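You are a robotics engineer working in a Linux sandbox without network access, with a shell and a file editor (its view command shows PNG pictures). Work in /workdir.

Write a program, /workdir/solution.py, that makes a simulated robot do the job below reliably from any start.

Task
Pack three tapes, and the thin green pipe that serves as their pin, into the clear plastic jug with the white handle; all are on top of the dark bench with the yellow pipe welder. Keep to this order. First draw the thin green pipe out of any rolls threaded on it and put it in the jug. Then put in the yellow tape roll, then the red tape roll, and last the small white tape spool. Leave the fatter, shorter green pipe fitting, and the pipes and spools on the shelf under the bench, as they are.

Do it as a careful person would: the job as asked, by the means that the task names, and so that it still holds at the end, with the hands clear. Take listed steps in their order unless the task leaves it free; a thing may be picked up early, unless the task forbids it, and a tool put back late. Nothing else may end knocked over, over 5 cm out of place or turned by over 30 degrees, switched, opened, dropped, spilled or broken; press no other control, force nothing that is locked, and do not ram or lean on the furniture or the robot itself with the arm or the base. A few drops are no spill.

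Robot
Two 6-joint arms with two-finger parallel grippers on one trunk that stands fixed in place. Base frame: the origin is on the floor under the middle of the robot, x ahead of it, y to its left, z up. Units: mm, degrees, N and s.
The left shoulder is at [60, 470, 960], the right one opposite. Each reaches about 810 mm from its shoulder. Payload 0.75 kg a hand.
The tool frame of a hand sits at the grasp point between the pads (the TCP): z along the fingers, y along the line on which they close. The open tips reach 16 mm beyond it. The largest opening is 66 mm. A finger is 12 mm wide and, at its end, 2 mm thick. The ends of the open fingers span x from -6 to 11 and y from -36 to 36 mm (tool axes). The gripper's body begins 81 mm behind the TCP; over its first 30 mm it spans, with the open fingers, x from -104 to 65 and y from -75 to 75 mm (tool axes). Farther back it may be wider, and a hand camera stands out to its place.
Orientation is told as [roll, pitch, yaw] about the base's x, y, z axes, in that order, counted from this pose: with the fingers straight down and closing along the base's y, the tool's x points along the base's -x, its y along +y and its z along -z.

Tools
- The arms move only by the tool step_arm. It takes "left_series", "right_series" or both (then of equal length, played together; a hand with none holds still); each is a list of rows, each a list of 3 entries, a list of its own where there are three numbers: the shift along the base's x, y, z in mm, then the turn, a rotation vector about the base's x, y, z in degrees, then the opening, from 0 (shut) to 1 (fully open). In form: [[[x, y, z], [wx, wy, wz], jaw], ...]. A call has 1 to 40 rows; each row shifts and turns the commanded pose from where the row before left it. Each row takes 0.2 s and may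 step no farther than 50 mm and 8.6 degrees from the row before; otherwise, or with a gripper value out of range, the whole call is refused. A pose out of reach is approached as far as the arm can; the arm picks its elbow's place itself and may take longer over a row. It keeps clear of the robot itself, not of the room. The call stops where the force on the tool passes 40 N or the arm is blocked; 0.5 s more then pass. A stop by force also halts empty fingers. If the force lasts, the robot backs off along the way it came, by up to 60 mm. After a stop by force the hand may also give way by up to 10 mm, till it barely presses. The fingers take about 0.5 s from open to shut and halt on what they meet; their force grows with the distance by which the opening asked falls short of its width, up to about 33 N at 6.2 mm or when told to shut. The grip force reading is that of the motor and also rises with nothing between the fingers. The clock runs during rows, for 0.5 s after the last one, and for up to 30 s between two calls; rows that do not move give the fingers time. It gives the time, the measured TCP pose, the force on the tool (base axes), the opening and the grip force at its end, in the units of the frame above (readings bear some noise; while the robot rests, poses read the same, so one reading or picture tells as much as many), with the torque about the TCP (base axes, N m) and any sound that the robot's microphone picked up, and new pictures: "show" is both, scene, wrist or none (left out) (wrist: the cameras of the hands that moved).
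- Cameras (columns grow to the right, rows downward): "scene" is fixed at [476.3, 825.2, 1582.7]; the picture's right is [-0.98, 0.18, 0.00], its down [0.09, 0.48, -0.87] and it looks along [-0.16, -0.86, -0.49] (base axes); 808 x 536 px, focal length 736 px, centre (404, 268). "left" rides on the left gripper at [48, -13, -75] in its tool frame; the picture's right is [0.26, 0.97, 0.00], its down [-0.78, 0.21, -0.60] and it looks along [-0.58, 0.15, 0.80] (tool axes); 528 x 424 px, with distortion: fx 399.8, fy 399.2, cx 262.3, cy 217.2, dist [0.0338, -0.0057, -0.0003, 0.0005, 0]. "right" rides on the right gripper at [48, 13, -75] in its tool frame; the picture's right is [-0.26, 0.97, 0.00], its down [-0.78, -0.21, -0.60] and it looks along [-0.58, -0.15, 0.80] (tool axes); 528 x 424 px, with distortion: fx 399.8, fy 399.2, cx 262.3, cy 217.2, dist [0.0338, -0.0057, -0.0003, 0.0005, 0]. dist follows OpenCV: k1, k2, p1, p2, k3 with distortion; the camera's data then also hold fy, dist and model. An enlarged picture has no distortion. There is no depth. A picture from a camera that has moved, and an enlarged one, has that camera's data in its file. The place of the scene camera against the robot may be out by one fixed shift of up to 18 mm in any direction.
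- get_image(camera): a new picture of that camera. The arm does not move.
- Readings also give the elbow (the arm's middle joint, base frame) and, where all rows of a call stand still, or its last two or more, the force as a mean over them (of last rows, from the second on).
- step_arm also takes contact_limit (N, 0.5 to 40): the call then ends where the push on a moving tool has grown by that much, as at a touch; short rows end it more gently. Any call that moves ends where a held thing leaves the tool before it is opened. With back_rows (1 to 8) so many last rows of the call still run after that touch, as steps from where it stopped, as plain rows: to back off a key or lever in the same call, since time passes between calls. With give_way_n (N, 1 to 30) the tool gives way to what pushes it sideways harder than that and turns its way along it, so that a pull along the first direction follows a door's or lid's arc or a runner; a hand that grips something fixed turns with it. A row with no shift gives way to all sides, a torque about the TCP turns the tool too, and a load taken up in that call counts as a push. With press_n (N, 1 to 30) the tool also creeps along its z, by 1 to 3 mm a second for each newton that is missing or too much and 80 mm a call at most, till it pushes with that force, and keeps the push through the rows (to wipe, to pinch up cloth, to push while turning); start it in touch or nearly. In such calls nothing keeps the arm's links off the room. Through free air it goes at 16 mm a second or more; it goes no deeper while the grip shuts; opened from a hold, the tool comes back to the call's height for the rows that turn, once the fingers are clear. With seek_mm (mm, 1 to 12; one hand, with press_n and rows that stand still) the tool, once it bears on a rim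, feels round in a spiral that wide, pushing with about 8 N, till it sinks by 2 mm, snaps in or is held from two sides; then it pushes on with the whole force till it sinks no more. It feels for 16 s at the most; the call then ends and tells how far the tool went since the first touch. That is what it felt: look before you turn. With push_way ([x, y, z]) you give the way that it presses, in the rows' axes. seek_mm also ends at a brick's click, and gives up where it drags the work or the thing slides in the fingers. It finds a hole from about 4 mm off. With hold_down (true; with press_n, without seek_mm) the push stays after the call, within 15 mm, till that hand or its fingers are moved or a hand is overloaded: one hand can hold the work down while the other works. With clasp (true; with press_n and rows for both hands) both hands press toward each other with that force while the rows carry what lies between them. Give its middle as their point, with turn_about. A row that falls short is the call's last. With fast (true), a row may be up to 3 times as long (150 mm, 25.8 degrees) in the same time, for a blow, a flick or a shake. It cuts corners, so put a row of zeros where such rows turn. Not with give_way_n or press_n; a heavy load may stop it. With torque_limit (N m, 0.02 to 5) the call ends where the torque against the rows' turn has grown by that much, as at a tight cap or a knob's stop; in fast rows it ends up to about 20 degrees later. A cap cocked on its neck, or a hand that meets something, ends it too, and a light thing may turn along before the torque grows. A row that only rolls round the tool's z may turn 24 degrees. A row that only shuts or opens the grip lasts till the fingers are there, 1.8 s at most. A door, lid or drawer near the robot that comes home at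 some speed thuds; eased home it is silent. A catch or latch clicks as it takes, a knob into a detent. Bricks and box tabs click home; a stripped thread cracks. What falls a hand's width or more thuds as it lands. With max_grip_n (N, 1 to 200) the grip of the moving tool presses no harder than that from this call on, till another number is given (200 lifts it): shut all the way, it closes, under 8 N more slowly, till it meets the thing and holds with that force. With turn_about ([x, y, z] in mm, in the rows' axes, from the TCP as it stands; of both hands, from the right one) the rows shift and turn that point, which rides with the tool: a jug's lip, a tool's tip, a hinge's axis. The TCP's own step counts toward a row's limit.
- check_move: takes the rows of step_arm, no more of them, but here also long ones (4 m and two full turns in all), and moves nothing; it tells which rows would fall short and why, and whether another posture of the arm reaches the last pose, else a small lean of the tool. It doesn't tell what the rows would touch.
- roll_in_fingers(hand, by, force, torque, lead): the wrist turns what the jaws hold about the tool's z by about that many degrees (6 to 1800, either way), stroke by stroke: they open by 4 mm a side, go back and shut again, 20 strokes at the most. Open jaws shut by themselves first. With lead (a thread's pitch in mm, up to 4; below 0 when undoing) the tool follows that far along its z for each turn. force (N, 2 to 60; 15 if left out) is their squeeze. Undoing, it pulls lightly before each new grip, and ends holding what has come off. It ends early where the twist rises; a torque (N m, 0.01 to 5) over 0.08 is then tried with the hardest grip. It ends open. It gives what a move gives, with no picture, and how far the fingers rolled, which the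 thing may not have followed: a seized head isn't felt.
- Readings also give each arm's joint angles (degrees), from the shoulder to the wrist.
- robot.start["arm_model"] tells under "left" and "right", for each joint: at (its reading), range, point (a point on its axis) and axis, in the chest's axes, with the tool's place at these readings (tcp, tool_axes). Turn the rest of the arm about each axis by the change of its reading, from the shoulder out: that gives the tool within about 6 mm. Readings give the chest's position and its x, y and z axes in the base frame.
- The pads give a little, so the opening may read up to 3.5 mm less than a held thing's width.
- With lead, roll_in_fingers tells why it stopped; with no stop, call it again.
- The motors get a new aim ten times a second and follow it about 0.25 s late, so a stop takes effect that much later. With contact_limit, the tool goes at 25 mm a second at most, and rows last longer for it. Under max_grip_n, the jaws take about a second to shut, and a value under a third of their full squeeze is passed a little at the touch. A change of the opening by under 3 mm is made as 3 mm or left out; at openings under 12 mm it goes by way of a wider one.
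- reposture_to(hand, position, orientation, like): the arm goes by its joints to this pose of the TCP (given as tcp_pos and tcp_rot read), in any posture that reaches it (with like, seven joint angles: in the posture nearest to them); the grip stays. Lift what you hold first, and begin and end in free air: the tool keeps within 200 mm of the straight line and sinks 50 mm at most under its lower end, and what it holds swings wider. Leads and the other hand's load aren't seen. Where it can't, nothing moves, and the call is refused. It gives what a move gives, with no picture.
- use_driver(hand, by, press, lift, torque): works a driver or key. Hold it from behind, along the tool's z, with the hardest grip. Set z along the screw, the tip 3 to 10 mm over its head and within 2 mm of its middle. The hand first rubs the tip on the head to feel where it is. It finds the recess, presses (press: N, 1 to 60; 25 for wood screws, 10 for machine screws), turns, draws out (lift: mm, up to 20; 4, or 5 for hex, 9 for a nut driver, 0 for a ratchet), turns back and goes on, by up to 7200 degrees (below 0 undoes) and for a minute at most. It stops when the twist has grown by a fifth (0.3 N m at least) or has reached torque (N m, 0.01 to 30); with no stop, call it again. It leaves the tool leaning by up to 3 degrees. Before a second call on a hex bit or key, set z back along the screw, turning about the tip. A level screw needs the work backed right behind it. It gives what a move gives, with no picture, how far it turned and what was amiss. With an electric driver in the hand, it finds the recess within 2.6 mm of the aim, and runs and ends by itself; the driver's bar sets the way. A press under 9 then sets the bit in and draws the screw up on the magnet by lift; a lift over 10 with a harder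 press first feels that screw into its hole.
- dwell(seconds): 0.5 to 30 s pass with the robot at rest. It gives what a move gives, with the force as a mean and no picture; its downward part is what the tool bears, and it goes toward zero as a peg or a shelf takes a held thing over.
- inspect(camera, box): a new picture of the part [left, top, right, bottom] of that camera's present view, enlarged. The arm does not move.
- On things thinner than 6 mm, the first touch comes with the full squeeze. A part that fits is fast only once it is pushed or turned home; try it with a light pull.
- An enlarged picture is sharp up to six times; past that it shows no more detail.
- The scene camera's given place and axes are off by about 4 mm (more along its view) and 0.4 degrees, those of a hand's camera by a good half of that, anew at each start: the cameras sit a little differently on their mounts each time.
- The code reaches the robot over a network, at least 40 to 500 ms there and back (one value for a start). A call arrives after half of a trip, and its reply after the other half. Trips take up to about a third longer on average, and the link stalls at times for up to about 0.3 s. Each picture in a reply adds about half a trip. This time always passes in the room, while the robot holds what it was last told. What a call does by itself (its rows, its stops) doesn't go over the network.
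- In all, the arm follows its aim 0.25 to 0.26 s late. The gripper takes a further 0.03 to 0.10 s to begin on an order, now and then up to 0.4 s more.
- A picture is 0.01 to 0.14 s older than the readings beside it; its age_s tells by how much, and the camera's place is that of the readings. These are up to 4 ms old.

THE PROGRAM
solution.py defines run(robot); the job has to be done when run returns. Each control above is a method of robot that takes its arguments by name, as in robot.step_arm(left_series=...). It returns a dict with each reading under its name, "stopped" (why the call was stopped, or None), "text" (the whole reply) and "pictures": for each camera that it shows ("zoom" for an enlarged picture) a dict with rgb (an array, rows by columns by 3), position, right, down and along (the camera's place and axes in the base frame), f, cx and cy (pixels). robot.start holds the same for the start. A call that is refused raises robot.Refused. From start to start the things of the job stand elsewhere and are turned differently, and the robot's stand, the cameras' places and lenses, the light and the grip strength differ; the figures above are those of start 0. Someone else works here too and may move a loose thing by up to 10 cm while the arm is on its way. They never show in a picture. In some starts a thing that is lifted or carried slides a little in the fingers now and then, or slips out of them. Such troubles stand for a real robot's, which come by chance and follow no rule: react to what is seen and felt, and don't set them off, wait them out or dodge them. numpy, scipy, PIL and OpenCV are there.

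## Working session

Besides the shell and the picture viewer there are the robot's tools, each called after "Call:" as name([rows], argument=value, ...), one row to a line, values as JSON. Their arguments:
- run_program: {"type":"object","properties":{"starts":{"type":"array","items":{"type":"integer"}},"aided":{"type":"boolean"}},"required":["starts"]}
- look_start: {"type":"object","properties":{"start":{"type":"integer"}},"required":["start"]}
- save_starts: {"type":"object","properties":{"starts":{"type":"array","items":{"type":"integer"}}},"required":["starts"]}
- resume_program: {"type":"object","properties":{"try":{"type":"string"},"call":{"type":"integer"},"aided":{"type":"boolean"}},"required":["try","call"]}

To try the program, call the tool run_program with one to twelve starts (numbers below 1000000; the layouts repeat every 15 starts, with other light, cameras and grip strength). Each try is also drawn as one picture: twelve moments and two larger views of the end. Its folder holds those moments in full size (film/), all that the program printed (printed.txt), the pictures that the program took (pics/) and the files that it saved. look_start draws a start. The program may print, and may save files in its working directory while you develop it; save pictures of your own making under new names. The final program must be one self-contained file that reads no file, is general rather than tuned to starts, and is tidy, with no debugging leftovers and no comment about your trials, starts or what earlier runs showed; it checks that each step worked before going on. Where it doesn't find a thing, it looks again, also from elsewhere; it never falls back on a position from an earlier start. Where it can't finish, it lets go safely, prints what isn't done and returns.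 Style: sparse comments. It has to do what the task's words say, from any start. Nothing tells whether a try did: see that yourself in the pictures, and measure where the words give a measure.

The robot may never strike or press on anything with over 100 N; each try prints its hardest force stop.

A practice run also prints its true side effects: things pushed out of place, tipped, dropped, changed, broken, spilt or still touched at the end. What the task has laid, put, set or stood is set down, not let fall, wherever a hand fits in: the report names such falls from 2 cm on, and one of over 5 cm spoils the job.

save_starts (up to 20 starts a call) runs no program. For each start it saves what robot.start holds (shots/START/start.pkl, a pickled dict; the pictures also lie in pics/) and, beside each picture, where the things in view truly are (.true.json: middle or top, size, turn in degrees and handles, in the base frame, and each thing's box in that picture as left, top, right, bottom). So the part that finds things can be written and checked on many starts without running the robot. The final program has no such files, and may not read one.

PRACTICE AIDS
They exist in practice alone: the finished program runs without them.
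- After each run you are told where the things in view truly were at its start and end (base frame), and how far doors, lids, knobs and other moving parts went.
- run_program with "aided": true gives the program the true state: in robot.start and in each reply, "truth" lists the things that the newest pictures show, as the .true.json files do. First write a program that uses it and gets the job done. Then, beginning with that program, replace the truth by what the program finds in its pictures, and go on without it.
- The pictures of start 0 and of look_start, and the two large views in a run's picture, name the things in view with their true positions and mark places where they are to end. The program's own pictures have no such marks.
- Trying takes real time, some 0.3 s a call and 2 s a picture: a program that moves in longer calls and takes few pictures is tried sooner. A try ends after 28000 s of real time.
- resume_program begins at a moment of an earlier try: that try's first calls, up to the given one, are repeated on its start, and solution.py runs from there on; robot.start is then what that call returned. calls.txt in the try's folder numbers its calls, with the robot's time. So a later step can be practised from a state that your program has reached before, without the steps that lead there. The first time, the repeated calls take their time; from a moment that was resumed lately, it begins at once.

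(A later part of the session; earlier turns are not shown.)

Call:
run_program(starts=[337,352,367,382,397,327,342,357,331,346,325,326])

```text
start 337: the program ran to its end; ended at 249 s after 157 calls; force stops 0; side effects: none; picture: runs/029_start337/film.png
truly, at the start (base frame, mm): short water pipe middle [488.0, -140.0, 915.0], turned -90.0 degrees; plastic jug middle [483.0, 160.0, 935.0], turned 66.0 degrees; insulating tape middle [490.0, -140.0, 904.0], turned 90.0 degrees; insulating tape middle [490.0, -140.0, 885.0], turned 90.0 degrees; thread tape middle [488.0, -140.0, 868.0], turned 90.0 degrees; pipe socket fitting middle [538.0, -300.0, 908.0], turned -90.0 degrees
truly, at the end (base frame, mm): short water pipe middle [484.0, 151.0, 907.0], turned -111.0 degrees; plastic jug middle [484.0, 159.0, 935.0], turned 66.0 degrees; insulating tape middle [447.0, 153.0, 894.0], turned 67.0 degrees; insulating tape middle [479.0, 120.0, 895.0], turned -161.0 degrees; thread tape middle [468.0, 112.0, 913.0], turned 138.0 degrees; pipe welder switch middle [600.0, 75.0, 903.0], turned to -0.0 degrees (shut 0.0, open 50.0); pipe socket fitting middle [538.0, -300.0, 908.0], turned -90.0 degrees; pipe welder middle [658.0, -50.0, 906.0], turned -90.0 degrees
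truly, parts that move: pipe welder switch turns from 0 (shut) to 50 (open) degrees: -0 at the start, -0 to -0 on the way, -0 at the end; hose seals drawer slides from 0 (shut) to 179 (open) mm: 0 at the start, 0 to 0 on the way, 0 at the end

start 352: the program ran to its end; ended at 208 s after 157 calls; force stops 1, the hardest at 40 N; side effects: none; picture: runs/029_start352/film.png
truly, at the start (base frame, mm): short water pipe middle [488.0, -140.0, 915.0], turned -90.0 degrees; plastic jug middle [483.0, 160.0, 935.0], turned 66.0 degrees; insulating tape middle [490.0, -140.0, 904.0], turned 90.0 degrees; insulating tape middle [490.0, -140.0, 885.0], turned 90.0 degrees; thread tape middle [488.0, -140.0, 868.0], turned 90.0 degrees; pipe socket fitting middle [538.0, -300.0, 908.0], turned -90.0 degrees
truly, at the end (base frame, mm): short water pipe middle [479.0, 142.0, 905.0], turned 176.0 degrees; plastic jug middle [481.0, 161.0, 935.0], turned 65.0 degrees; insulating tape middle [500.0, 147.0, 895.0], turned -86.0 degrees; insulating tape middle [460.0, 131.0, 894.0], turned 100.0 degrees; thread tape middle [456.0, 171.0, 910.0], turned -171.0 degrees; pipe welder switch middle [600.0, 75.0, 903.0], turned to -0.0 degrees (shut 0.0, open 50.0); pipe socket fitting middle [538.0, -300.0, 908.0], turned -90.0 degrees; pipe welder middle [658.0, -50.0, 906.0], turned -90.0 degrees
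truly, parts that move: pipe welder switch turns from 0 (shut) to 50 (open) degrees: -0 at the start, -0 to -0 on the way, -0 at the end

start 367: the program ran to its end; ended at 207 s after 165 calls; force stops 0; side effects: none; picture: runs/029_start367/film.png
truly, at the start (base frame, mm): short water pipe middle [488.0, -140.0, 915.0], turned -90.0 degrees; plastic jug middle [483.0, 160.0, 935.0], turned 66.0 degrees; insulating tape middle [490.0, -140.0, 904.0], turned 90.0 degrees; insulating tape middle [490.0, -140.0, 885.0], turned 90.0 degrees; thread tape middle [488.0, -140.0, 868.0], turned 90.0 degrees; pipe socket fitting middle [538.0, -300.0, 908.0], turned -90.0 degrees
truly, at the end (base frame, mm): short water pipe middle [474.0, 140.0, 904.0], turned -67.0 degrees; plastic jug middle [483.0, 160.0, 935.0], turned 65.0 degrees; insulating tape middle [484.0, 122.0, 894.0], turned -144.0 degrees; insulating tape middle [460.0, 162.0, 895.0], turned 47.0 degrees; thread tape middle [501.0, 157.0, 918.0], turned 112.0 degrees; pipe welder switch middle [600.0, 75.0, 903.0], turned to -0.0 degrees (shut 0.0, open 50.0); pipe welder middle [658.0, -50.0, 906.0], turned -90.0 degrees
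truly, parts that move: pipe welder switch turns from 0 (shut) to 50 (open) degrees: -0 at the start, -0 to -0 on the way, -0 at the end; hose seals drawer slides from 0 (shut) to 179 (open) mm: 0 at the start, 0 to 0 on the way, 0 at the end

start 382: the program ran to its end; ended at 207 s after 153 calls; force stops 0; side effects: none; picture: runs/029_start382/film.png
truly, at the start (base frame, mm): short water pipe middle [489.0, -140.0, 915.0], turned -90.0 degrees; plastic jug middle [483.0, 160.0, 935.0], turned 66.0 degrees; insulating tape middle [490.0, -140.0, 904.0], turned 90.0 degrees; insulating tape middle [490.0, -140.0, 885.0], turned 90.0 degrees; thread tape middle [488.0, -140.0, 868.0], turned 90.0 degrees; pipe socket fitting middle [538.0, -300.0, 908.0], turned -90.0 degrees
truly, at the end (base frame, mm): short water pipe middle [459.0, 125.0, 913.0], turned -135.0 degrees; plastic jug middle [485.0, 161.0, 935.0], turned 66.0 degrees; insulating tape middle [483.0, 155.0, 873.0], turned 99.0 degrees; insulating tape middle [496.0, 147.0, 892.0], turned 164.0 degrees; thread tape middle [496.0, 152.0, 910.0], turned 90.0 degrees; pipe welder switch middle [600.0, 75.0, 903.0], turned to -0.0 degrees (shut 0.0, open 50.0); pipe welder middle [658.0, -50.0, 906.0], turned -90.0 degrees; pipe socket fitting middle [538.0, -300.0, 908.0], turned -90.0 degrees
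truly, parts that move: pipe welder switch turns from 0 (shut) to 50 (open) degrees: -0 at the start, -0 to -0 on the way, -0 at the end; hose seals drawer slides from 0 (shut) to 179 (open) mm: 0 at the start, 0 to 0 on the way, 0 at the end

start 397: the program ran to its end; ended at 301 s after 211 calls; force stops 1, the hardest at 40 N; side effects: none; picture: runs/029_start397/film.png
truly, at the start (base frame, mm): short water pipe middle [488.0, -140.0, 915.0], turned -90.0 degrees; plastic jug middle [483.0, 160.0, 935.0], turned 66.0 degrees; insulating tape middle [490.0, -140.0, 904.0], turned 90.0 degrees; insulating tape middle [490.0, -140.0, 885.0], turned 90.0 degrees; thread tape middle [488.0, -140.0, 868.0], turned 90.0 degrees; pipe socket fitting middle [538.0, -300.0, 908.0], turned -90.0 degrees
truly, at the end (base frame, mm): short water pipe middle [474.0, 145.0, 904.0], turned -123.0 degrees; plastic jug middle [484.0, 160.0, 935.0], turned 66.0 degrees; insulating tape middle [471.0, 112.0, 895.0], turned 166.0 degrees; insulating tape middle [508.0, 138.0, 931.0], turned -19.0 degrees; thread tape middle [475.0, 170.0, 891.0], turned 24.0 degrees; pipe welder switch middle [600.0, 75.0, 903.0], turned to -0.0 degrees (shut 0.0, open 50.0); pipe socket fitting middle [538.0, -300.0, 908.0], turned -90.0 degrees; pipe welder middle [658.0, -50.0, 906.0], turned -90.0 degrees
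truly, parts that move: pipe welder switch turns from 0 (shut) to 50 (open) degrees: -0 at the start, -0 to -0 on the way, -0 at the end; hose seals drawer slides from 0 (shut) to 179 (open) mm: 0 at the start, 0 to 0 on the way, 0 at the end; test pump lever turns from 0 (shut) to 26 (open) degrees: -0 at the start, -0 to -0 on the way, -0 at the end

start 327: the program ran to its end; ended at 211 s after 165 calls; force stops 1, the hardest at 40 N; side effects: none; picture: runs/029_start327/film.png
truly, at the start (base frame, mm): short water pipe middle [439.0, -140.0, 915.0], turned -90.0 degrees; plastic jug middle [427.0, 169.0, 935.0], turned -3.0 degrees; insulating tape middle [440.0, -140.0, 904.0], turned 90.0 degrees; insulating tape middle [440.0, -140.0, 885.0], turned 90.0 degrees; thread tape middle [438.0, -140.0, 868.0], turned 90.0 degrees; pipe socket fitting middle [488.0, -300.0, 908.0], turned -90.0 degrees
truly, at the end (base frame, mm): short water pipe middle [434.0, 144.0, 919.0], turned -121.0 degrees; plastic jug middle [427.0, 170.0, 935.0], turned -3.0 degrees; insulating tape middle [409.0, 183.0, 873.0], turned 114.0 degrees; insulating tape middle [414.0, 189.0, 892.0], turned 112.0 degrees; thread tape middle [399.0, 144.0, 890.0], turned 149.0 degrees; pipe welder switch middle [550.0, 75.0, 903.0], turned to -0.0 degrees (shut 0.0, open 50.0); pipe welder middle [608.0, -50.0, 906.0], turned -90.0 degrees; pipe socket fitting middle [488.0, -300.0, 908.0], turned -90.0 degrees
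truly, parts that move: pipe welder switch turns from 0 (shut) to 50 (open) degrees: -0 at the start, -0 to -0 on the way, -0 at the end; hose seals drawer slides from 0 (shut) to 179 (open) mm: 0 at the start, 0 to 0 on the way, 0 at the end

start 342: the program ran to its end; ended at 244 s after 187 calls; force stops 0; side effects: none; picture: runs/029_start342/film.png
truly, at the start (base frame, mm): short water pipe middle [438.0, -140.0, 915.0], turned -90.0 degrees; plastic jug middle [427.0, 169.0, 935.0], turned -3.0 degrees; insulating tape middle [440.0, -140.0, 904.0], turned 90.0 degrees; insulating tape middle [440.0, -140.0, 885.0], turned 90.0 degrees; thread tape middle [438.0, -140.0, 868.0], turned 90.0 degrees; pipe socket fitting middle [488.0, -300.0, 908.0], turned -90.0 degrees
truly, at the end (base frame, mm): short water pipe middle [437.0, 148.0, 919.0], turned -49.0 degrees; plastic jug middle [427.0, 170.0, 935.0], turned -3.0 degrees; insulating tape middle [412.0, 180.0, 873.0], turned 124.0 degrees; insulating tape middle [404.0, 189.0, 892.0], turned 84.0 degrees; thread tape middle [394.0, 140.0, 890.0], turned 156.0 degrees; pipe welder switch middle [550.0, 75.0, 903.0], turned to -0.0 degrees (shut 0.0, open 50.0); pipe welder middle [608.0, -50.0, 906.0], turned -90.0 degrees; pipe socket fitting middle [488.0, -300.0, 908.0], turned -90.0 degrees
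truly, parts that move: pipe welder switch turns from 0 (shut) to 50 (open) degrees: -0 at the start, -0 to -0 on the way, -0 at the end; hose seals drawer slides from 0 (shut) to 179 (open) mm: 0 at the start, 0 to 0 on the way, 0 at the end

start 357: the program ran to its end; ended at 217 s after 162 calls; force stops 0; side effects: none; picture: runs/029_start357/film.png
truly, at the start (base frame, mm): short water pipe middle [438.0, -140.0, 915.0], turned -90.0 degrees; plastic jug middle [427.0, 169.0, 935.0], turned -3.0 degrees; insulating tape middle [440.0, -140.0, 904.0], turned 90.0 degrees; insulating tape middle [440.0, -140.0, 885.0], turned 90.0 degrees; thread tape middle [438.0, -140.0, 868.0], turned 90.0 degrees; pipe socket fitting middle [488.0, -300.0, 908.0], turned -90.0 degrees
truly, at the end (base frame, mm): short water pipe middle [436.0, 147.0, 919.0], turned -44.0 degrees; plastic jug middle [427.0, 170.0, 935.0], turned -3.0 degrees; insulating tape middle [410.0, 178.0, 873.0], turned 148.0 degrees; insulating tape middle [399.0, 186.0, 892.0], turned 129.0 degrees; thread tape middle [395.0, 191.0, 910.0], turned 168.0 degrees; pipe welder switch middle [550.0, 75.0, 903.0], turned to -0.0 degrees (shut 0.0, open 50.0); pipe welder middle [608.0, -50.0, 906.0], turned -90.0 degrees; pipe socket fitting middle [488.0, -300.0, 908.0], turned -90.0 degrees
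truly, parts that move: pipe welder switch turns from 0 (shut) to 50 (open) degrees: -0 at the start, -0 to -0 on the way, -0 at the end; hose seals drawer slides from 0 (shut) to 179 (open) mm: 0 at the start, 0 to 0 on the way, 0 at the end

start 331: the program ran to its end; ended at 250 s after 162 calls; force stops 0; side effects: none; picture: runs/029_start331/film.png
truly, at the start (base frame, mm): short water pipe middle [388.0, -140.0, 915.0], turned -90.0 degrees; plastic jug middle [382.0, 140.0, 935.0], turned 48.0 degrees; insulating tape middle [390.0, -140.0, 904.0], turned 90.0 degrees; insulating tape middle [390.0, -140.0, 885.0], turned 90.0 degrees; thread tape middle [388.0, -140.0, 868.0], turned 90.0 degrees; pipe socket fitting middle [438.0, -300.0, 908.0], turned -90.0 degrees; plumbing rag middle [362.0, -499.0, 869.0], its own corners [[361.0, -448.0, 861.0], [358.0, -454.0, 862.0], [337.0, -464.0, 861.0], [325.0, -457.0, 861.0]], 28% lying open
truly, at the end (base frame, mm): short water pipe middle [367.0, 125.0, 903.0], turned -172.0 degrees; plastic jug middle [379.0, 140.0, 935.0], turned 47.0 degrees; insulating tape middle [377.0, 148.0, 895.0], turned 162.0 degrees; insulating tape middle [365.0, 94.0, 894.0], turned -7.0 degrees; thread tape middle [345.0, 133.0, 915.0], turned 108.0 degrees; pipe welder switch middle [500.0, 75.0, 903.0], turned to -0.0 degrees (shut 0.0, open 50.0); pipe welder middle [558.0, -50.0, 906.0], turned -90.0 degrees; pipe socket fitting middle [438.0, -300.0, 908.0], turned -90.0 degrees
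truly, parts that move: pipe welder switch turns from 0 (shut) to 50 (open) degrees: -0 at the start, -0 to -0 on the way, -0 at the end

start 346: the program ran to its end; ended at 230 s after 165 calls; force stops 0; side effects: none; picture: runs/029_start346/film.png
truly, at the start (base frame, mm): short water pipe middle [388.0, -140.0, 915.0], turned -90.0 degrees; plastic jug middle [382.0, 140.0, 935.0], turned 48.0 degrees; insulating tape middle [390.0, -140.0, 904.0], turned 90.0 degrees; insulating tape middle [390.0, -140.0, 885.0], turned 90.0 degrees; thread tape middle [388.0, -140.0, 868.0], turned 90.0 degrees; pipe socket fitting middle [438.0, -300.0, 908.0], turned -90.0 degrees; plumbing rag middle [362.0, -499.0, 869.0], its own corners [[361.0, -448.0, 861.0], [358.0, -454.0, 862.0], [337.0, -464.0, 861.0], [325.0, -457.0, 861.0]], 28% lying open
truly, at the end (base frame, mm): short water pipe middle [366.0, 123.0, 904.0], turned -67.0 degrees; plastic jug middle [383.0, 139.0, 935.0], turned 48.0 degrees; insulating tape middle [372.0, 145.0, 894.0], turned 135.0 degrees; insulating tape middle [349.0, 105.0, 894.0], turned 136.0 degrees; thread tape middle [403.0, 115.0, 916.0], turned -123.0 degrees; pipe welder switch middle [500.0, 75.0, 903.0], turned to -0.0 degrees (shut 0.0, open 50.0); pipe welder middle [558.0, -50.0, 906.0], turned -90.0 degrees; pipe socket fitting middle [438.0, -300.0, 908.0], turned -90.0 degrees
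truly, parts that move: pipe welder switch turns from 0 (shut) to 50 (open) degrees: -0 at the start, -0 to -0 on the way, -0 at the end

start 325: the program ran to its end; ended at 213 s after 161 calls; force stops 0; side effects: none; picture: runs/029_start325/film.png
truly, at the start (base frame, mm): short water pipe middle [338.0, -140.0, 915.0], turned -90.0 degrees; plastic jug middle [319.0, 196.0, 935.0], turned 94.0 degrees; insulating tape middle [340.0, -140.0, 904.0], turned 90.0 degrees; insulating tape middle [340.0, -140.0, 885.0], turned 90.0 degrees; thread tape middle [338.0, -140.0, 868.0], turned 90.0 degrees; pipe socket fitting middle [388.0, -300.0, 908.0], turned -90.0 degrees; hose seals drawer middle [633.0, -100.0, 1400.0], slid to 0.0 (shut 0.0, open 179.0); plumbing rag middle [312.0, -499.0, 869.0], its own corners [[311.0, -448.0, 861.0], [308.0, -454.0, 862.0], [287.0, -464.0, 861.0], [275.0, -457.0, 861.0]], 28% lying open; pipe welder middle [508.0, -50.0, 906.0], turned -90.0 degrees
truly, at the end (base frame, mm): short water pipe middle [320.0, 177.0, 903.0], turned -60.0 degrees; plastic jug middle [319.0, 196.0, 935.0], turned 94.0 degrees; insulating tape middle [308.0, 190.0, 889.0], turned 0.0 degrees; insulating tape middle [351.0, 180.0, 894.0], turned 98.0 degrees; thread tape middle [317.0, 152.0, 908.0], turned 101.0 degrees; pipe welder switch middle [450.0, 75.0, 903.0], turned to -0.0 degrees (shut 0.0, open 50.0); pipe welder middle [508.0, -50.0, 906.0], turned -90.0 degrees; pipe socket fitting middle [388.0, -300.0, 908.0], turned -90.0 degrees
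truly, parts that move: hose seals drawer slides from 0 (shut) to 179 (open) mm: 0 at the start, 0 to 0 on the way, 0 at the end; pipe welder switch turns from 0 (shut) to 50 (open) degrees: -0 at the start, -0 to -0 on the way, -0 at the end

start 326: the program ran to its end; ended at 279 s after 199 calls; force stops 0; side effects: none; picture: runs/029_start326/film.png
truly, at the start (base frame, mm): short water pipe middle [389.0, -190.0, 915.0], turned -90.0 degrees; plastic jug middle [405.0, 96.0, 935.0], turned -77.0 degrees; insulating tape middle [390.0, -190.0, 904.0], turned 90.0 degrees; insulating tape middle [390.0, -190.0, 885.0], turned 90.0 degrees; thread tape middle [388.0, -190.0, 868.0], turned 90.0 degrees; pipe socket fitting middle [438.0, -350.0, 908.0], turned -90.0 degrees
truly, at the end (base frame, mm): short water pipe middle [383.0, 152.0, 919.0], turned -137.0 degrees; plastic jug middle [404.0, 97.0, 935.0], turned -76.0 degrees; insulating tape middle [411.0, 116.0, 894.0], turned 28.0 degrees; insulating tape middle [371.0, 108.0, 895.0], turned 105.0 degrees; thread tape middle [405.0, 139.0, 890.0], turned 40.0 degrees; pipe welder switch middle [500.0, 25.0, 903.0], turned to -0.0 degrees (shut 0.0, open 50.0); pipe welder middle [558.0, -100.0, 906.0], turned -90.0 degrees
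truly, parts that move: pipe welder switch turns from 0 (shut) to 50 (open) degrees: -0 at the start, -0 to -0 on the way, -0 at the end; hose seals drawer slides from 0 (shut) to 179 (open) mm: 0 at the start, 0 to 0 on the way, 0 at the end; tile wedges drawer slides from 0 (shut) to 179 (open) mm: 0 at the start, 0 to 0 on the way, 0 at the end; hot clips drawer slides from 0 (shut) to 179 (open) mm: 0 at the start, 0 to 0 on the way, 0 at the end
```

```bash
cd /workdir && cat runs/029_*/printed.txt; python3 sm.py 029; grep -h -o 'passed its limit.*' runs/029*/log.txt | cut -c1-130 | sort | uniq -c
```

```text
start325 find yellow@0 find jug@3 pull7 p+ R y+ L r+ L w+ cpu 32 calls 161
start326 find yellow@0 find jug@3 
    [22] check the jug one has been moved find jug@25 find yellow@38 find pipe@41 pull4 p+ R y+ R r+ R w? cpu 47 calls 199
start327 find yellow@0 find jug@3 pull10 p+ R y+ R r+ R w? cpu 31 calls 165
start331 find yellow@0 find jug@3 pull0 p+ R y+ R r+ R w+ cpu 27 calls 162
start337 find yellow@0 find jug@3 pull0 p+ R y+ R r+ R w+ cpu 30 calls 157
start342 find yellow@0 find jug@3 
    [22] check the jug one has been moved find jug@25 find yellow@31 find pipe@33 pull5 p+ R y+ R r+ R w? cpu 42 calls 187
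start346 find yellow@0 find jug@3 pull6 p+ R y+ R r+ R w+ cpu 31 calls 165
start352 find yellow@0 find jug@3 pull9 
    [67] settle stopped in row 4 (right hand): the force on the tool passed its limit at 40 N (the readings are from after the s p+ R y+ R r+ R w+ cpu 30 calls 157
start357 find yellow@0 find jug@3 pull0 p+ R y+ R r+ R w+ cpu 29 calls 162
start367 find yellow@0 find jug@3 pull1 p+ R y+ R r+ R w? cpu 34 calls 165
start382 find yellow@0 find jug@3 pull0 p+ R y+ R r+ R w+ cpu 29 calls 153
start397 find yellow@0 find jug@3 pull10 p+ R 
    [100] put_in_jug the yellow one has stayed on a finger y+ R 
    [143] put_in_jug the red one has stayed on a finger r+ R 
    [167] approach the white one is not where it was seen find jug@169 find white@170 cpu 49 calls 211
      4 passed its limit at 40 N (the readings are from after the stop); the commanded pose is now the measured one
```

```bash
cd /workdir && awk '/^put_in_jug right yellow/,/^pack red/' runs/029_start397/log.txt | cut -c1-180 | head -50; echo ......; awk '/^pack white/,0' runs/029_start397/log.txt | cut -c1-180; grep -n -B3 -A3 'passed its' runs/029_start327/log.txt | cut -c1-200
```

```text
put_in_jug right yellow
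    89 get_image {'camera': 'right'} 
     saw y498,-132,933/0* lost fp b859 err [-0.3  0.2  1.4 -0.   0.2 -1.3] y[ 2.1 25.  10.3]/9
make_room right (([ 510.6 -153.3  943.7] R(30,10)) ([ 478.1  116.9 1071.5] R(35,65)) ([ 478.1  116.9 1049. ] R(35,65))) [482.3 154.1 934.7]
watch left [482.3 154.1 934.7] 0 (([ 510.6 -153.3  943.7] R(30,10)) ([ 478.1  116.9 1071.5] R(35,65)) ([ 478.1  116.9 1049. ] R(35,65)) ([ 510.6 -153.3 1033.7] R(30,10)))
travel right [ 478.1  116.9 1071.5] R(35,65)
    90 r 127.8 14 [ 16.2 191.7 130. ] -> [ 530.8   36.9 1089.9] [ -5.3 -57.3  37.2] F [-17. -23.  -7.] w 13.4 
    91 r 130.3 9 [-53.7  79.8 -12.3] -> [ 478.   119.5 1084.8] [ -1.8 -68.1  39.7] F [3. 4. 5.] w 13.4 
    92 r 131.4 1 [ 0.3 -1.7 -4.9] -> [ 478.   117.2 1072.8] [ -2.3 -65.5  38.8] F [-14. -29.  -6.] w 13.4 
settle right [ 478.1  116.9 1071.5] R(35,65) 6 2
    93 get_image {'camera': 'left'} 
     saw j482,154,934/0 lost fp b859 err [ 3.7  0.4 -1.  -0.4  1.3  4.7]
    94 get_image {'camera': 'right'} 
     saw y470,142,1067/55* lost fp b859 err [ 0.4 -0.2  1.3  0.7  0.6 -0.7] y[ 2.3 25.1 12.6]/5
settle right [ 478.   117.2 1071.5] R(35,65) 3 2
    95 r 133.6 2 [ -1.5  -1.7 -34.8] -> [ 476.5  115.6 1041. ] [ -2.3 -63.9  38.4] F [4. 8. 6.] w 13.4 
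settle right [ 478.   117.2 1049. ] R(35,65) 4 1
    96 r 134.4 1 [ 2.1  3.7 16.3] -> [ 477.5  118.3 1051.5] [ -1.8 -65.5  38.1] F [-12. -23.  -2.] w 13.4 
let_go right 23.8
    97 r 136.5 2 [0. 0. 0.] -> [ 477.6  118.2 1052.4] [ -2.1 -65.6  38.4] F [-2. -6. -1.] w 23.4 
    98 r 138.2 2 [0. 0. 0.] -> [ 477.7  118.2 1052.5] [ -2.2 -65.6  38.5] F [-2. -6. -2.] w 41.6 
settle right [ 478.1  118.  1084. ] R(36,66) 15 2
    99 r 139.7 4 [ 0.1  0.2 30.2] -> [ 477.2  120.3 1082.6] [ -0.9 -66.5  37.7] F [-14. -27.  -8.] w 41.6 
settle right [ 477.6  120.  1083.8] R(36,66) 15 2
    100 r 140.9 2 [0. 0. 0.] -> [ 477.8  120.9 1083.6] [ -0.9 -67.   37.7] F [-2. -4.  0.] w 13.4 
SETBACK in put_in_jug the yellow one has stayed on a finger
recover True
put_in_jug right yellow
    101 get_image {'camera': 'right'} 
     saw y470,145,1079/57* lost fpy b859 err [ 0.4 -0.3  1.2  0.7  0.7 -0.7] y[ 2.4 24.8 20.4]/7
make_room right (([ 478.2  120.6 1084.8] R(36,66)) ([ 487.4  108.8 1077. ] R(55,60)) ([ 487.4  108.8 1040.9] R(55,59))) [482.2 154.4 934.8]
watch left [482.2 154.4 934.8] 0 (([ 478.2  120.6 1084.8] R(36,66)) ([ 487.4  108.8 1077. ] R(55,60)) ([ 487.4  108.8 1040.9] R(55,59)))
travel right [ 487.4  108.8 1077. ] R(55,60)
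    102 r 144.8 10 [ 12.5 -14.9   2.4] -> [ 488.4  107.3 1089.2] [ -0.4 -62.2  56.9] F [6. 8. 5.] w 13.4 
    103 r 145.6 1 [-3.5  4.8 -3.4] -> [ 486.5  108.6 1083.8] [ -2.4 -60.9  58.7] F [-18. -24.  -8.] w 13.4 
settle right [ 487.4  108.8 1077. ] R(55,60) 6 2
    104 r 146.5 1 [ -0.2  -0.8 -17.6] -> [ 486.4  108.5 1070.7] [ -2.  -59.5  58.4] F [4. 6. 8.] w 13.4 
    105 get_image {'camera': 'left'} 
     saw j482,154,934/0 lost fpy b859 err [ 3.7  0.4 -1.  -0.4  1.3  4.7]
    106 get_image {'camera': 'right'} 
     saw y475,135,1059/52* lost fpy b859 err [ 0.2 -0.3  1.   0.4  0.8 -0.7] y[ 3.4 24.3 21. ]/7
settle right [ 487.4  108.9 1077.1] R(55,60) 3 2
    107 r 148.4 1 [ 1.8  2.  15.2] -> [ 487.1  110.2 1081.2] [ -1.9 -60.8  58.2] F [-20. -27. -10.] w 13.4 
    108 r 149.3 1 [ -0.8  -2.2 -15. ] -> [ 486.3  109.6 1069.3] [ -1.5 -59.4  57.9] F [6. 6. 6.] w 13.4 
    109 r 150.6 3 [-1.2 -3.2 -4.3] -> [ 486.1  108.8 1035.2] [ -1.3 -59.4  57.8] F [21. 29.  4.] w 13.4 
settle right [ 487.4  109.  1041. ] R(55,59) 4 1
    110 r 151.6 1 [ 2.2  2.  14.7] -> [ 488.7  110.3 1046.7] [ -2.4 -61.   59. ] F [ 1.  2. -6.] w 13.4 
let_go right 23.4
    111 r 152.8 2 [0. 0. 0.] -> [ 489.4  110.2 1047.9] [ -2.2 -61.1  58.6] F [ 2.  1. -6.] w 23.4 
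    112 r 154.1 2 [0. 0. 0.] -> [ 489.1  110.4 1049.1] [ -1.9 -61.3  58.4] F [ 1.  2. -6.] w 41.6 
......
pack white
packer white
 => packer right
make_room right (([ 490.5 -135.8  878.7] R(29,9)) ([ 465.3  130.9 1069.4] R(56,61)) ([ 465.7  131.4 1040.9] R(56,59))) [481.7 155.3 934.8]
watch left [481.7 155.3 934.8] 0 (([ 490.5 -135.8  878.7] R(29,9)) ([ 465.3  130.9 1069.4] R(56,61)) ([ 465.7  131.4 1040.9] R(56,59)) ([ 490.5 -135.8  968.7] R(29,9)))
pick right white <lambda>
approach right (white) <lambda> ()
travel right [ 484.5 -139.2  930.3] R(29,9) jaw=66
    160 r 214.0 9 [  48.2 -125.9  -32.5] -> [ 520.7    1.2 1034.8] [ -5.5 -45.1  34.2] F [19. 23.  2.] w 65.9 
check right
    161 get_image {'camera': 'left'} 
     saw j481,155,934/0 lost fpry b859 err [ 3.8  0.3 -1.3 -0.2  1.4  4.8]
    162 r 216.2 5 [ -8.5 -80.6 -42.9] -> [512.5 -82.1 996.3] [ -4.1 -25.7  31. ] F [20. 20.  3.] w 65.9 
check right
    163 get_image {'camera': 'left'} 
     saw j481,155,934/0 lost fpry b859 err [ 3.8  0.2 -1.3 -0.2  1.4  4.8]
    164 r 218.2 5 [-27.4 -56.1 -66.5] -> [ 483.9 -139.5  952.1] [ 0.  -9.7 31. ] F [7. 7. 6.] w 65.9 
    165 r 219.1 1 [  0.8   0.5 -23. ] -> [ 484.7 -139.8  933.8] [  0.1 -10.2  31. ] F [3. 3. 6.] w 65.9 
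settle right [ 484.5 -139.2  930.3] R(29,9) 6 2
check right
    166 get_image {'camera': 'left'} 
     saw j481,155,934/0 lost fpry b859 err [ 3.8  0.2 -1.3 -0.2  1.4  4.8]
    167 get_image {'camera': 'right'} 
     saw lost fprwy b859 err [-0.6 -0.6  1.1 -0.   0.2 -1.1]
SETBACK in approach the white one is not where it was seen
SETBACK in pick the white one is not where it was seen
recover True
    168 r 221.8 2 [0. 0. 0.] -> [ 484.6 -140.1  931.7] [  0.1 -10.   31. ] F [-2. -0.  5.] w 65.9 
withdraw right
settle right [ 476.6 -145.1  992.2] R(30,9) 14 2
    169 r 223.9 7 [-3.6 -1.4 84.9] -> [ 481.  -142.8  991.1] [  0.1 -10.5  30.8] F [ -0.  -1. -10.] w 65.9 
find jug
watch left [481.6 155.5 934.8] 0
    170 get_image {'camera': 'left'} 
     saw j481,155,934/0 lost fprwy b859 err [ 3.8  0.2 -1.3 -0.2  1.4  4.8]
find white
watch right [ 489.  -136.6  867.9] 0
travel right [ 333.5 -257.4 1068.4] R(37,14) jaw=66
    171 r 227.3 11 [-151.2 -116.9   66.2] -> [ 332.9 -256.  1076. ] [ -0.1 -14.6  39.2] F [10. 10.  7.] w 65.9 
settle right [ 333.5 -257.4 1068.4] R(37,14) 6 2
    172 r 228.2 1 [  4.3   1.5 -20.2] -> [ 333.5 -257.3 1067. ] [  0.  -13.9  39.1] F [0. 2. 8.] w 65.9 
    173 get_image {'camera': 'right'} 
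     saw lost fprwy b859 err [-0.8 -0.7  0.6  0.1  0.2 -1.1]
watch left [ 489.  -136.6  867.9] 0
travel left [ 375.3   24.2 1068.4] R(-54,14) jaw=66
    174 l 233.3 14 [  50.8 -253.2  -80.1] -> [ 372.    19.5 1061.1] [  1.  -14.  -59.9] F [-13.  20. -10.] w 65.9 
settle left [ 375.3   24.2 1068.4] R(-54,14) 6 2
    175 l 234.1 1 [-6.5  7.7 20.6] -> [ 368.5   22.5 1062.1] [  1.2 -13.7 -60. ] F [ 17. -23.  11.] w 65.9 
    176 l 235.0 1 [ 1.9 -2.4 14.8] -> [ 369.7   20.2 1073.1] [  1.6 -15.5 -59.6] F [ 6. -6. -2.] w 65.9 
    177 get_image {'camera': 'left'} 
     saw f558,-286,927/2* lost prwy b859 err [ 6.2  2.2 -1.4  0.   1.5  4.5]
hint white
    178 get_image {'camera': 'scene'} 
 => hint [480.8 157.4 902.9]
watch left [480.8 157.4 902.9] 0
travel left [ 322.7  274.9 1103.4] R(-36,14) jaw=66
    179 l 240.6 14 [-51.1 257.   20.3] -> [ 317.5  276.9 1115.6] [  1.1 -15.3 -41.4] F [ 9. -7.  8.] w 65.9 
settle left [ 322.7  274.9 1103.4] R(-36,14) 6 2
    180 l 241.7 2 [  5.9  -7.9 -22.4] -> [ 321.1  273.8 1101.7] [  0.9 -14.3 -41.2] F [0. 1. 6.] w 65.9 
    181 get_image {'camera': 'left'} 
     saw j481,155,934/0 lost prwy b859 err [ 2.7  1.5 -1.1 -0.3  1.3  4.9]
watch right [480.8 157.4 902.9] 0
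travel right [ 353.4  -32.5 1066.2] R(56,24) jaw=66
    182 r 246.1 12 [ 21.  231.2   6.6] -> [ 356.2  -29.9 1065.3] [ -0.4 -24.3  57.2] F [-11. -16.  -6.] w 65.9 
settle right [ 353.4  -32.5 1066.2] R(56,24) 6 2
    183 get_image {'camera': 'right'} 
     saw j480,151,934/0 lost prwy b859 err [ 1.4  1.8  1.9  0.4  0.5 -0.8]
watch right [ 489.  -136.6  867.9] 40
travel right [ 429.  -284.  1099.6] R(67,3) jaw=66
    184 r 251.0 14 [  67.9 -262.3   41.7] -> [ 429.4 -285.4 1100.5] [ 0.5 -4.9 68.5] F [16.  8.  6.] w 65.9 
settle right [ 429.  -284.  1099.6] R(67,3) 6 2
    185 get_image {'camera': 'right'} 
     saw f545,-290,930/0* lost prwy b860 err [ 2.4  3.3  0.3  0.2 -0.  -0.7]
watch left [ 489.  -136.6  867.9] 40
travel left [ 236.6  -20.3 1065.6] R(-24,23) jaw=66
    186 l 256.4 16 [ -89.1 -296.7  -27.5] -> [ 232.   -22.4 1065.7] [  2.8 -26.1 -29.6] F [-4. 19. -7.] w 65.9 
settle left [ 236.6  -20.3 1065.6] R(-24,23) 6 2
    187 get_image {'camera': 'left'} 
     saw f544,-291,931/1* lost prwy b860 err [ 3.6  0.6 -3.3 -0.3  1.8  3.3]
watch right [ 489.  -136.6  867.9] -40
travel right [ 293.9 -163.5 1068.4] R(7,14) jaw=66
    188 r 261.1 14 [-95.8  79.5 -26.3] -> [ 330.4 -207.6 1077. ] [-5.3 -8.6 25.2] F [13. 12.  8.] w 65.9 
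    189 r 262.4 3 [-27.3  31.1  -7.1] -> [ 303.1 -175.8 1070.3] [ -1.8 -12.9  12.7] F [10. 13.  7.] w 65.9 
    190 r 263.2 1 [-11.1   9.3  -2.2] -> [ 291.6 -165.9 1067.1] [ -0.5 -14.1   8.9] F [ 9. 14.  6.] w 65.9 
settle right [ 293.9 -163.5 1068.4] R(7,14) 6 2
    191 get_image {'camera': 'right'} 
     saw f544,-292,930/2* lost prwy b859 err [ 2.2  2.   0.5  0.2 -0.2 -0.4]
watch left [ 489.  -136.6  867.9] -40
travel left [ 463.5  140.1 1065.6] R(-84,23) jaw=66
    192 l 266.9 8 [11.8 39.9 32.6] -> [ 242.5   14.4 1099.8] [  4.5 -19.3 -41.1] F [ -6.  19. -11.] w 65.9 
    193 l 270.8 16 [214.7 130.7   3.8] -> [ 463.7  142.6 1087. ] [ -0.6 -23.3 -87.5] F [ 22. -13.   9.] w 65.9 
    194 l 271.9 2 [ -4.4  -5.1 -20.8] -> [ 459.8  139.7 1066.6] [  1.8 -23.8 -88.8] F [ 19. -12.   8.] w 65.9 
settle left [ 463.5  140.1 1065.6] R(-84,23) 6 2
    195 get_image {'camera': 'left'} 
     saw f544,-293,929/1* lost prwy b859 err [ 1.5  1.3  0.8 -1.1  1.9  2.7]
watch left [478.4  64.7 919.4] 0
travel left [ 337.   201.7 1119.9] R(-44,14) jaw=66
    196 l 275.7 10 [-122.9   63.4   51.7] -> [ 337.2  200.1 1128.8] [  3.9 -14.3 -48.5] F [10. -9.  6.] w 65.9 
settle left [ 337.   201.7 1119.9] R(-44,14) 6 2
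    197 l 276.6 1 [ 1.1  2.7 -8.2] -> [ 335.6  203.9 1120.5] [  2.5 -13.8 -47.3] F [ 11. -12.   8.] w 65.9 
    198 get_image {'camera': 'left'} 
     saw j477,147,934/0 w559,211,865/73* lost prwy b859 err [ 1.5  1.8 -0.8 -0.7  1.6  2.8]
watch left [559.3 211.1 865. ] 30
travel left [ 362.6  202.2 1065.5] R(2,14) jaw=66
    199 l 279.9 7 [ 26.9  -8.6 -67. ] -> [ 359.7  198.9 1065. ] [  1.9 -15.6  -0.9] F [-0.  1.  6.] w 65.9 
settle left [ 362.6  202.2 1065.5] R(2,14) 6 2
    200 get_image {'camera': 'left'} 
     saw j477,146,935/0 lost prwy b860 err [ 1.   2.7 -3.2 -0.8  1.3  3.3]
watch left [560.2 210.6 864.5] -30
travel left [ 454.1  376.5 1065. ] R(-57,14) jaw=66
    201 l 284.9 15 [ 98.2 176.8   8.2] -> [ 455.8  375.3 1068.7] [ -0.6 -13.9 -59.8] F [-14.   1.  -7.] w 65.9 
settle left [ 454.1  376.5 1065. ] R(-57,14) 6 2
    202 get_image {'camera': 'left'} 
     saw j477,145,935/0 lost prwy b860 err [ 0.7  2.2 -1.1 -1.4  0.8  2.9]
watch right [478.4  64.7 919.4] 0
travel right [ 357.1  -90.3 1119.9] R(51,14) jaw=66
    203 r 288.3 8 [71.4 80.  43.2] -> [ 358.6  -88.8 1117.3] [  0.8 -13.8  51.8] F [-14. -16. -14.] w 65.9 
settle right [ 357.1  -90.3 1119.9] R(51,14) 6 2
    204 get_image {'camera': 'right'} 
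     saw j477,145,934/0 lost prwy b859 err [ 1.8  1.5  0.8 -0.3  0.2 -0.9]
watch left [478.4 194.7 919.4] 0
travel left [ 313.9  303.  1119.9] R(-33,14) jaw=66
    205 l 292.3 10 [-150.9  -72.3   58.3] -> [ 313.1  301.7 1124.7] [  2.3 -14.4 -37.2] F [10. -5.  5.] w 65.9 
settle left [ 313.9  303.  1119.9] R(-33,14) 6 2
    206 get_image {'camera': 'left'} 
     saw j478,145,934/0 w477,175,889/72* lost prwy b859 err [-1.1 -0.4 -2.2 -1.   1.   2.8]
watch left [477.6 175.4 889.2] 30
travel left [ 281.5  193.3 1089.7] R(-5,14) jaw=66
    207 l 295.4 8 [ -25.3 -115.1  -36.3] -> [ 280.7  191.3 1090.5] [  1.8 -14.7  -8.6] F [-5. 11. -6.] w 65.9 
settle left [ 281.5  193.3 1089.7] R(-5,14) 6 2
    208 get_image {'camera': 'left'} 
     saw j477,145,934/0 w477,174,888/72* lost pry b859 err [-0.3  1.3 -2.8 -0.7  1.4  2.8]
watch left [477.9 145.5 935. ]
travel left [ 322.4  266.3 1135.5] R(-37,14) jaw=66
    209 l 298.2 8 [39.7 80.5 59. ] -> [ 324.6  264.8 1140.7] [  0.8 -14.8 -40. ] F [ 2. -2. -6.] w 65.9 
settle left [ 322.4  266.3 1135.5] R(-37,14) 6 2
watch right [477.9 145.5 935. ]
travel right [ 349.4  -43.7 1098.2] R(55,23) jaw=66
    210 r 299.8 4 [-18.4  38.2 -10.9] -> [ 345.9  -47.3 1092. ] [  0.  -22.9  56.7] F [14. 18. 10.] w 65.9 
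settle right [ 349.4  -43.7 1098.2] R(55,23) 6 2
    211 r 300.6 1 [ 3.5  4.5 13.5] -> [ 348.8  -44.2 1097.6] [ -0.4 -24.6  57. ] F [ 2.  0. -7.] w 65.9 
cpu 49 calls 211
103-    43 r 59.1 2 [-0.1 -0.4  6.5] -> [ 439.7 -133.8  972.1] [  1.1 -44.8  58.8] F [  7.   7. -30.] w 18.4 
104-bear right [-0.  0.  4.] ([ 443.  -145.3  973.4] R(60,45))
105-    44 r 60.1 2 [-0.9 -0.3  6.8] -> [ 440.  -132.9  973.6] [  1.1 -45.1  59. ] F [ 17.  11. -29.] w 18.5 
106:    45 r 61.1 3 [-5.1 -4.3 17.7] -> [ 441.  -132.4  985.5] [  0.9 -45.7  58.9] F [2. 2. 5.] w 18.5 stopped in row 3 (right hand): the force on the tool passed its limit at 40 N (the readings are f
107-bear left [ -0.  -0. -14.] ([ 443.6 -137.8  927.5] R(-74,58))
108-    46 l 62.1 2 [ -4.7   6.  -52.2] -> [ 432.3 -139.   925.5] [ -2.7 -57.9 -72. ] F [ 2. -4. 17.] w 37.2 
109-    47 l 63.3 3 [ 4.2 -5.8 51.2] -> [ 432.7 -138.6  926.1] [ -2.1 -58.  -72.5] F [ 6. -5.  0.] w 37.0 
```

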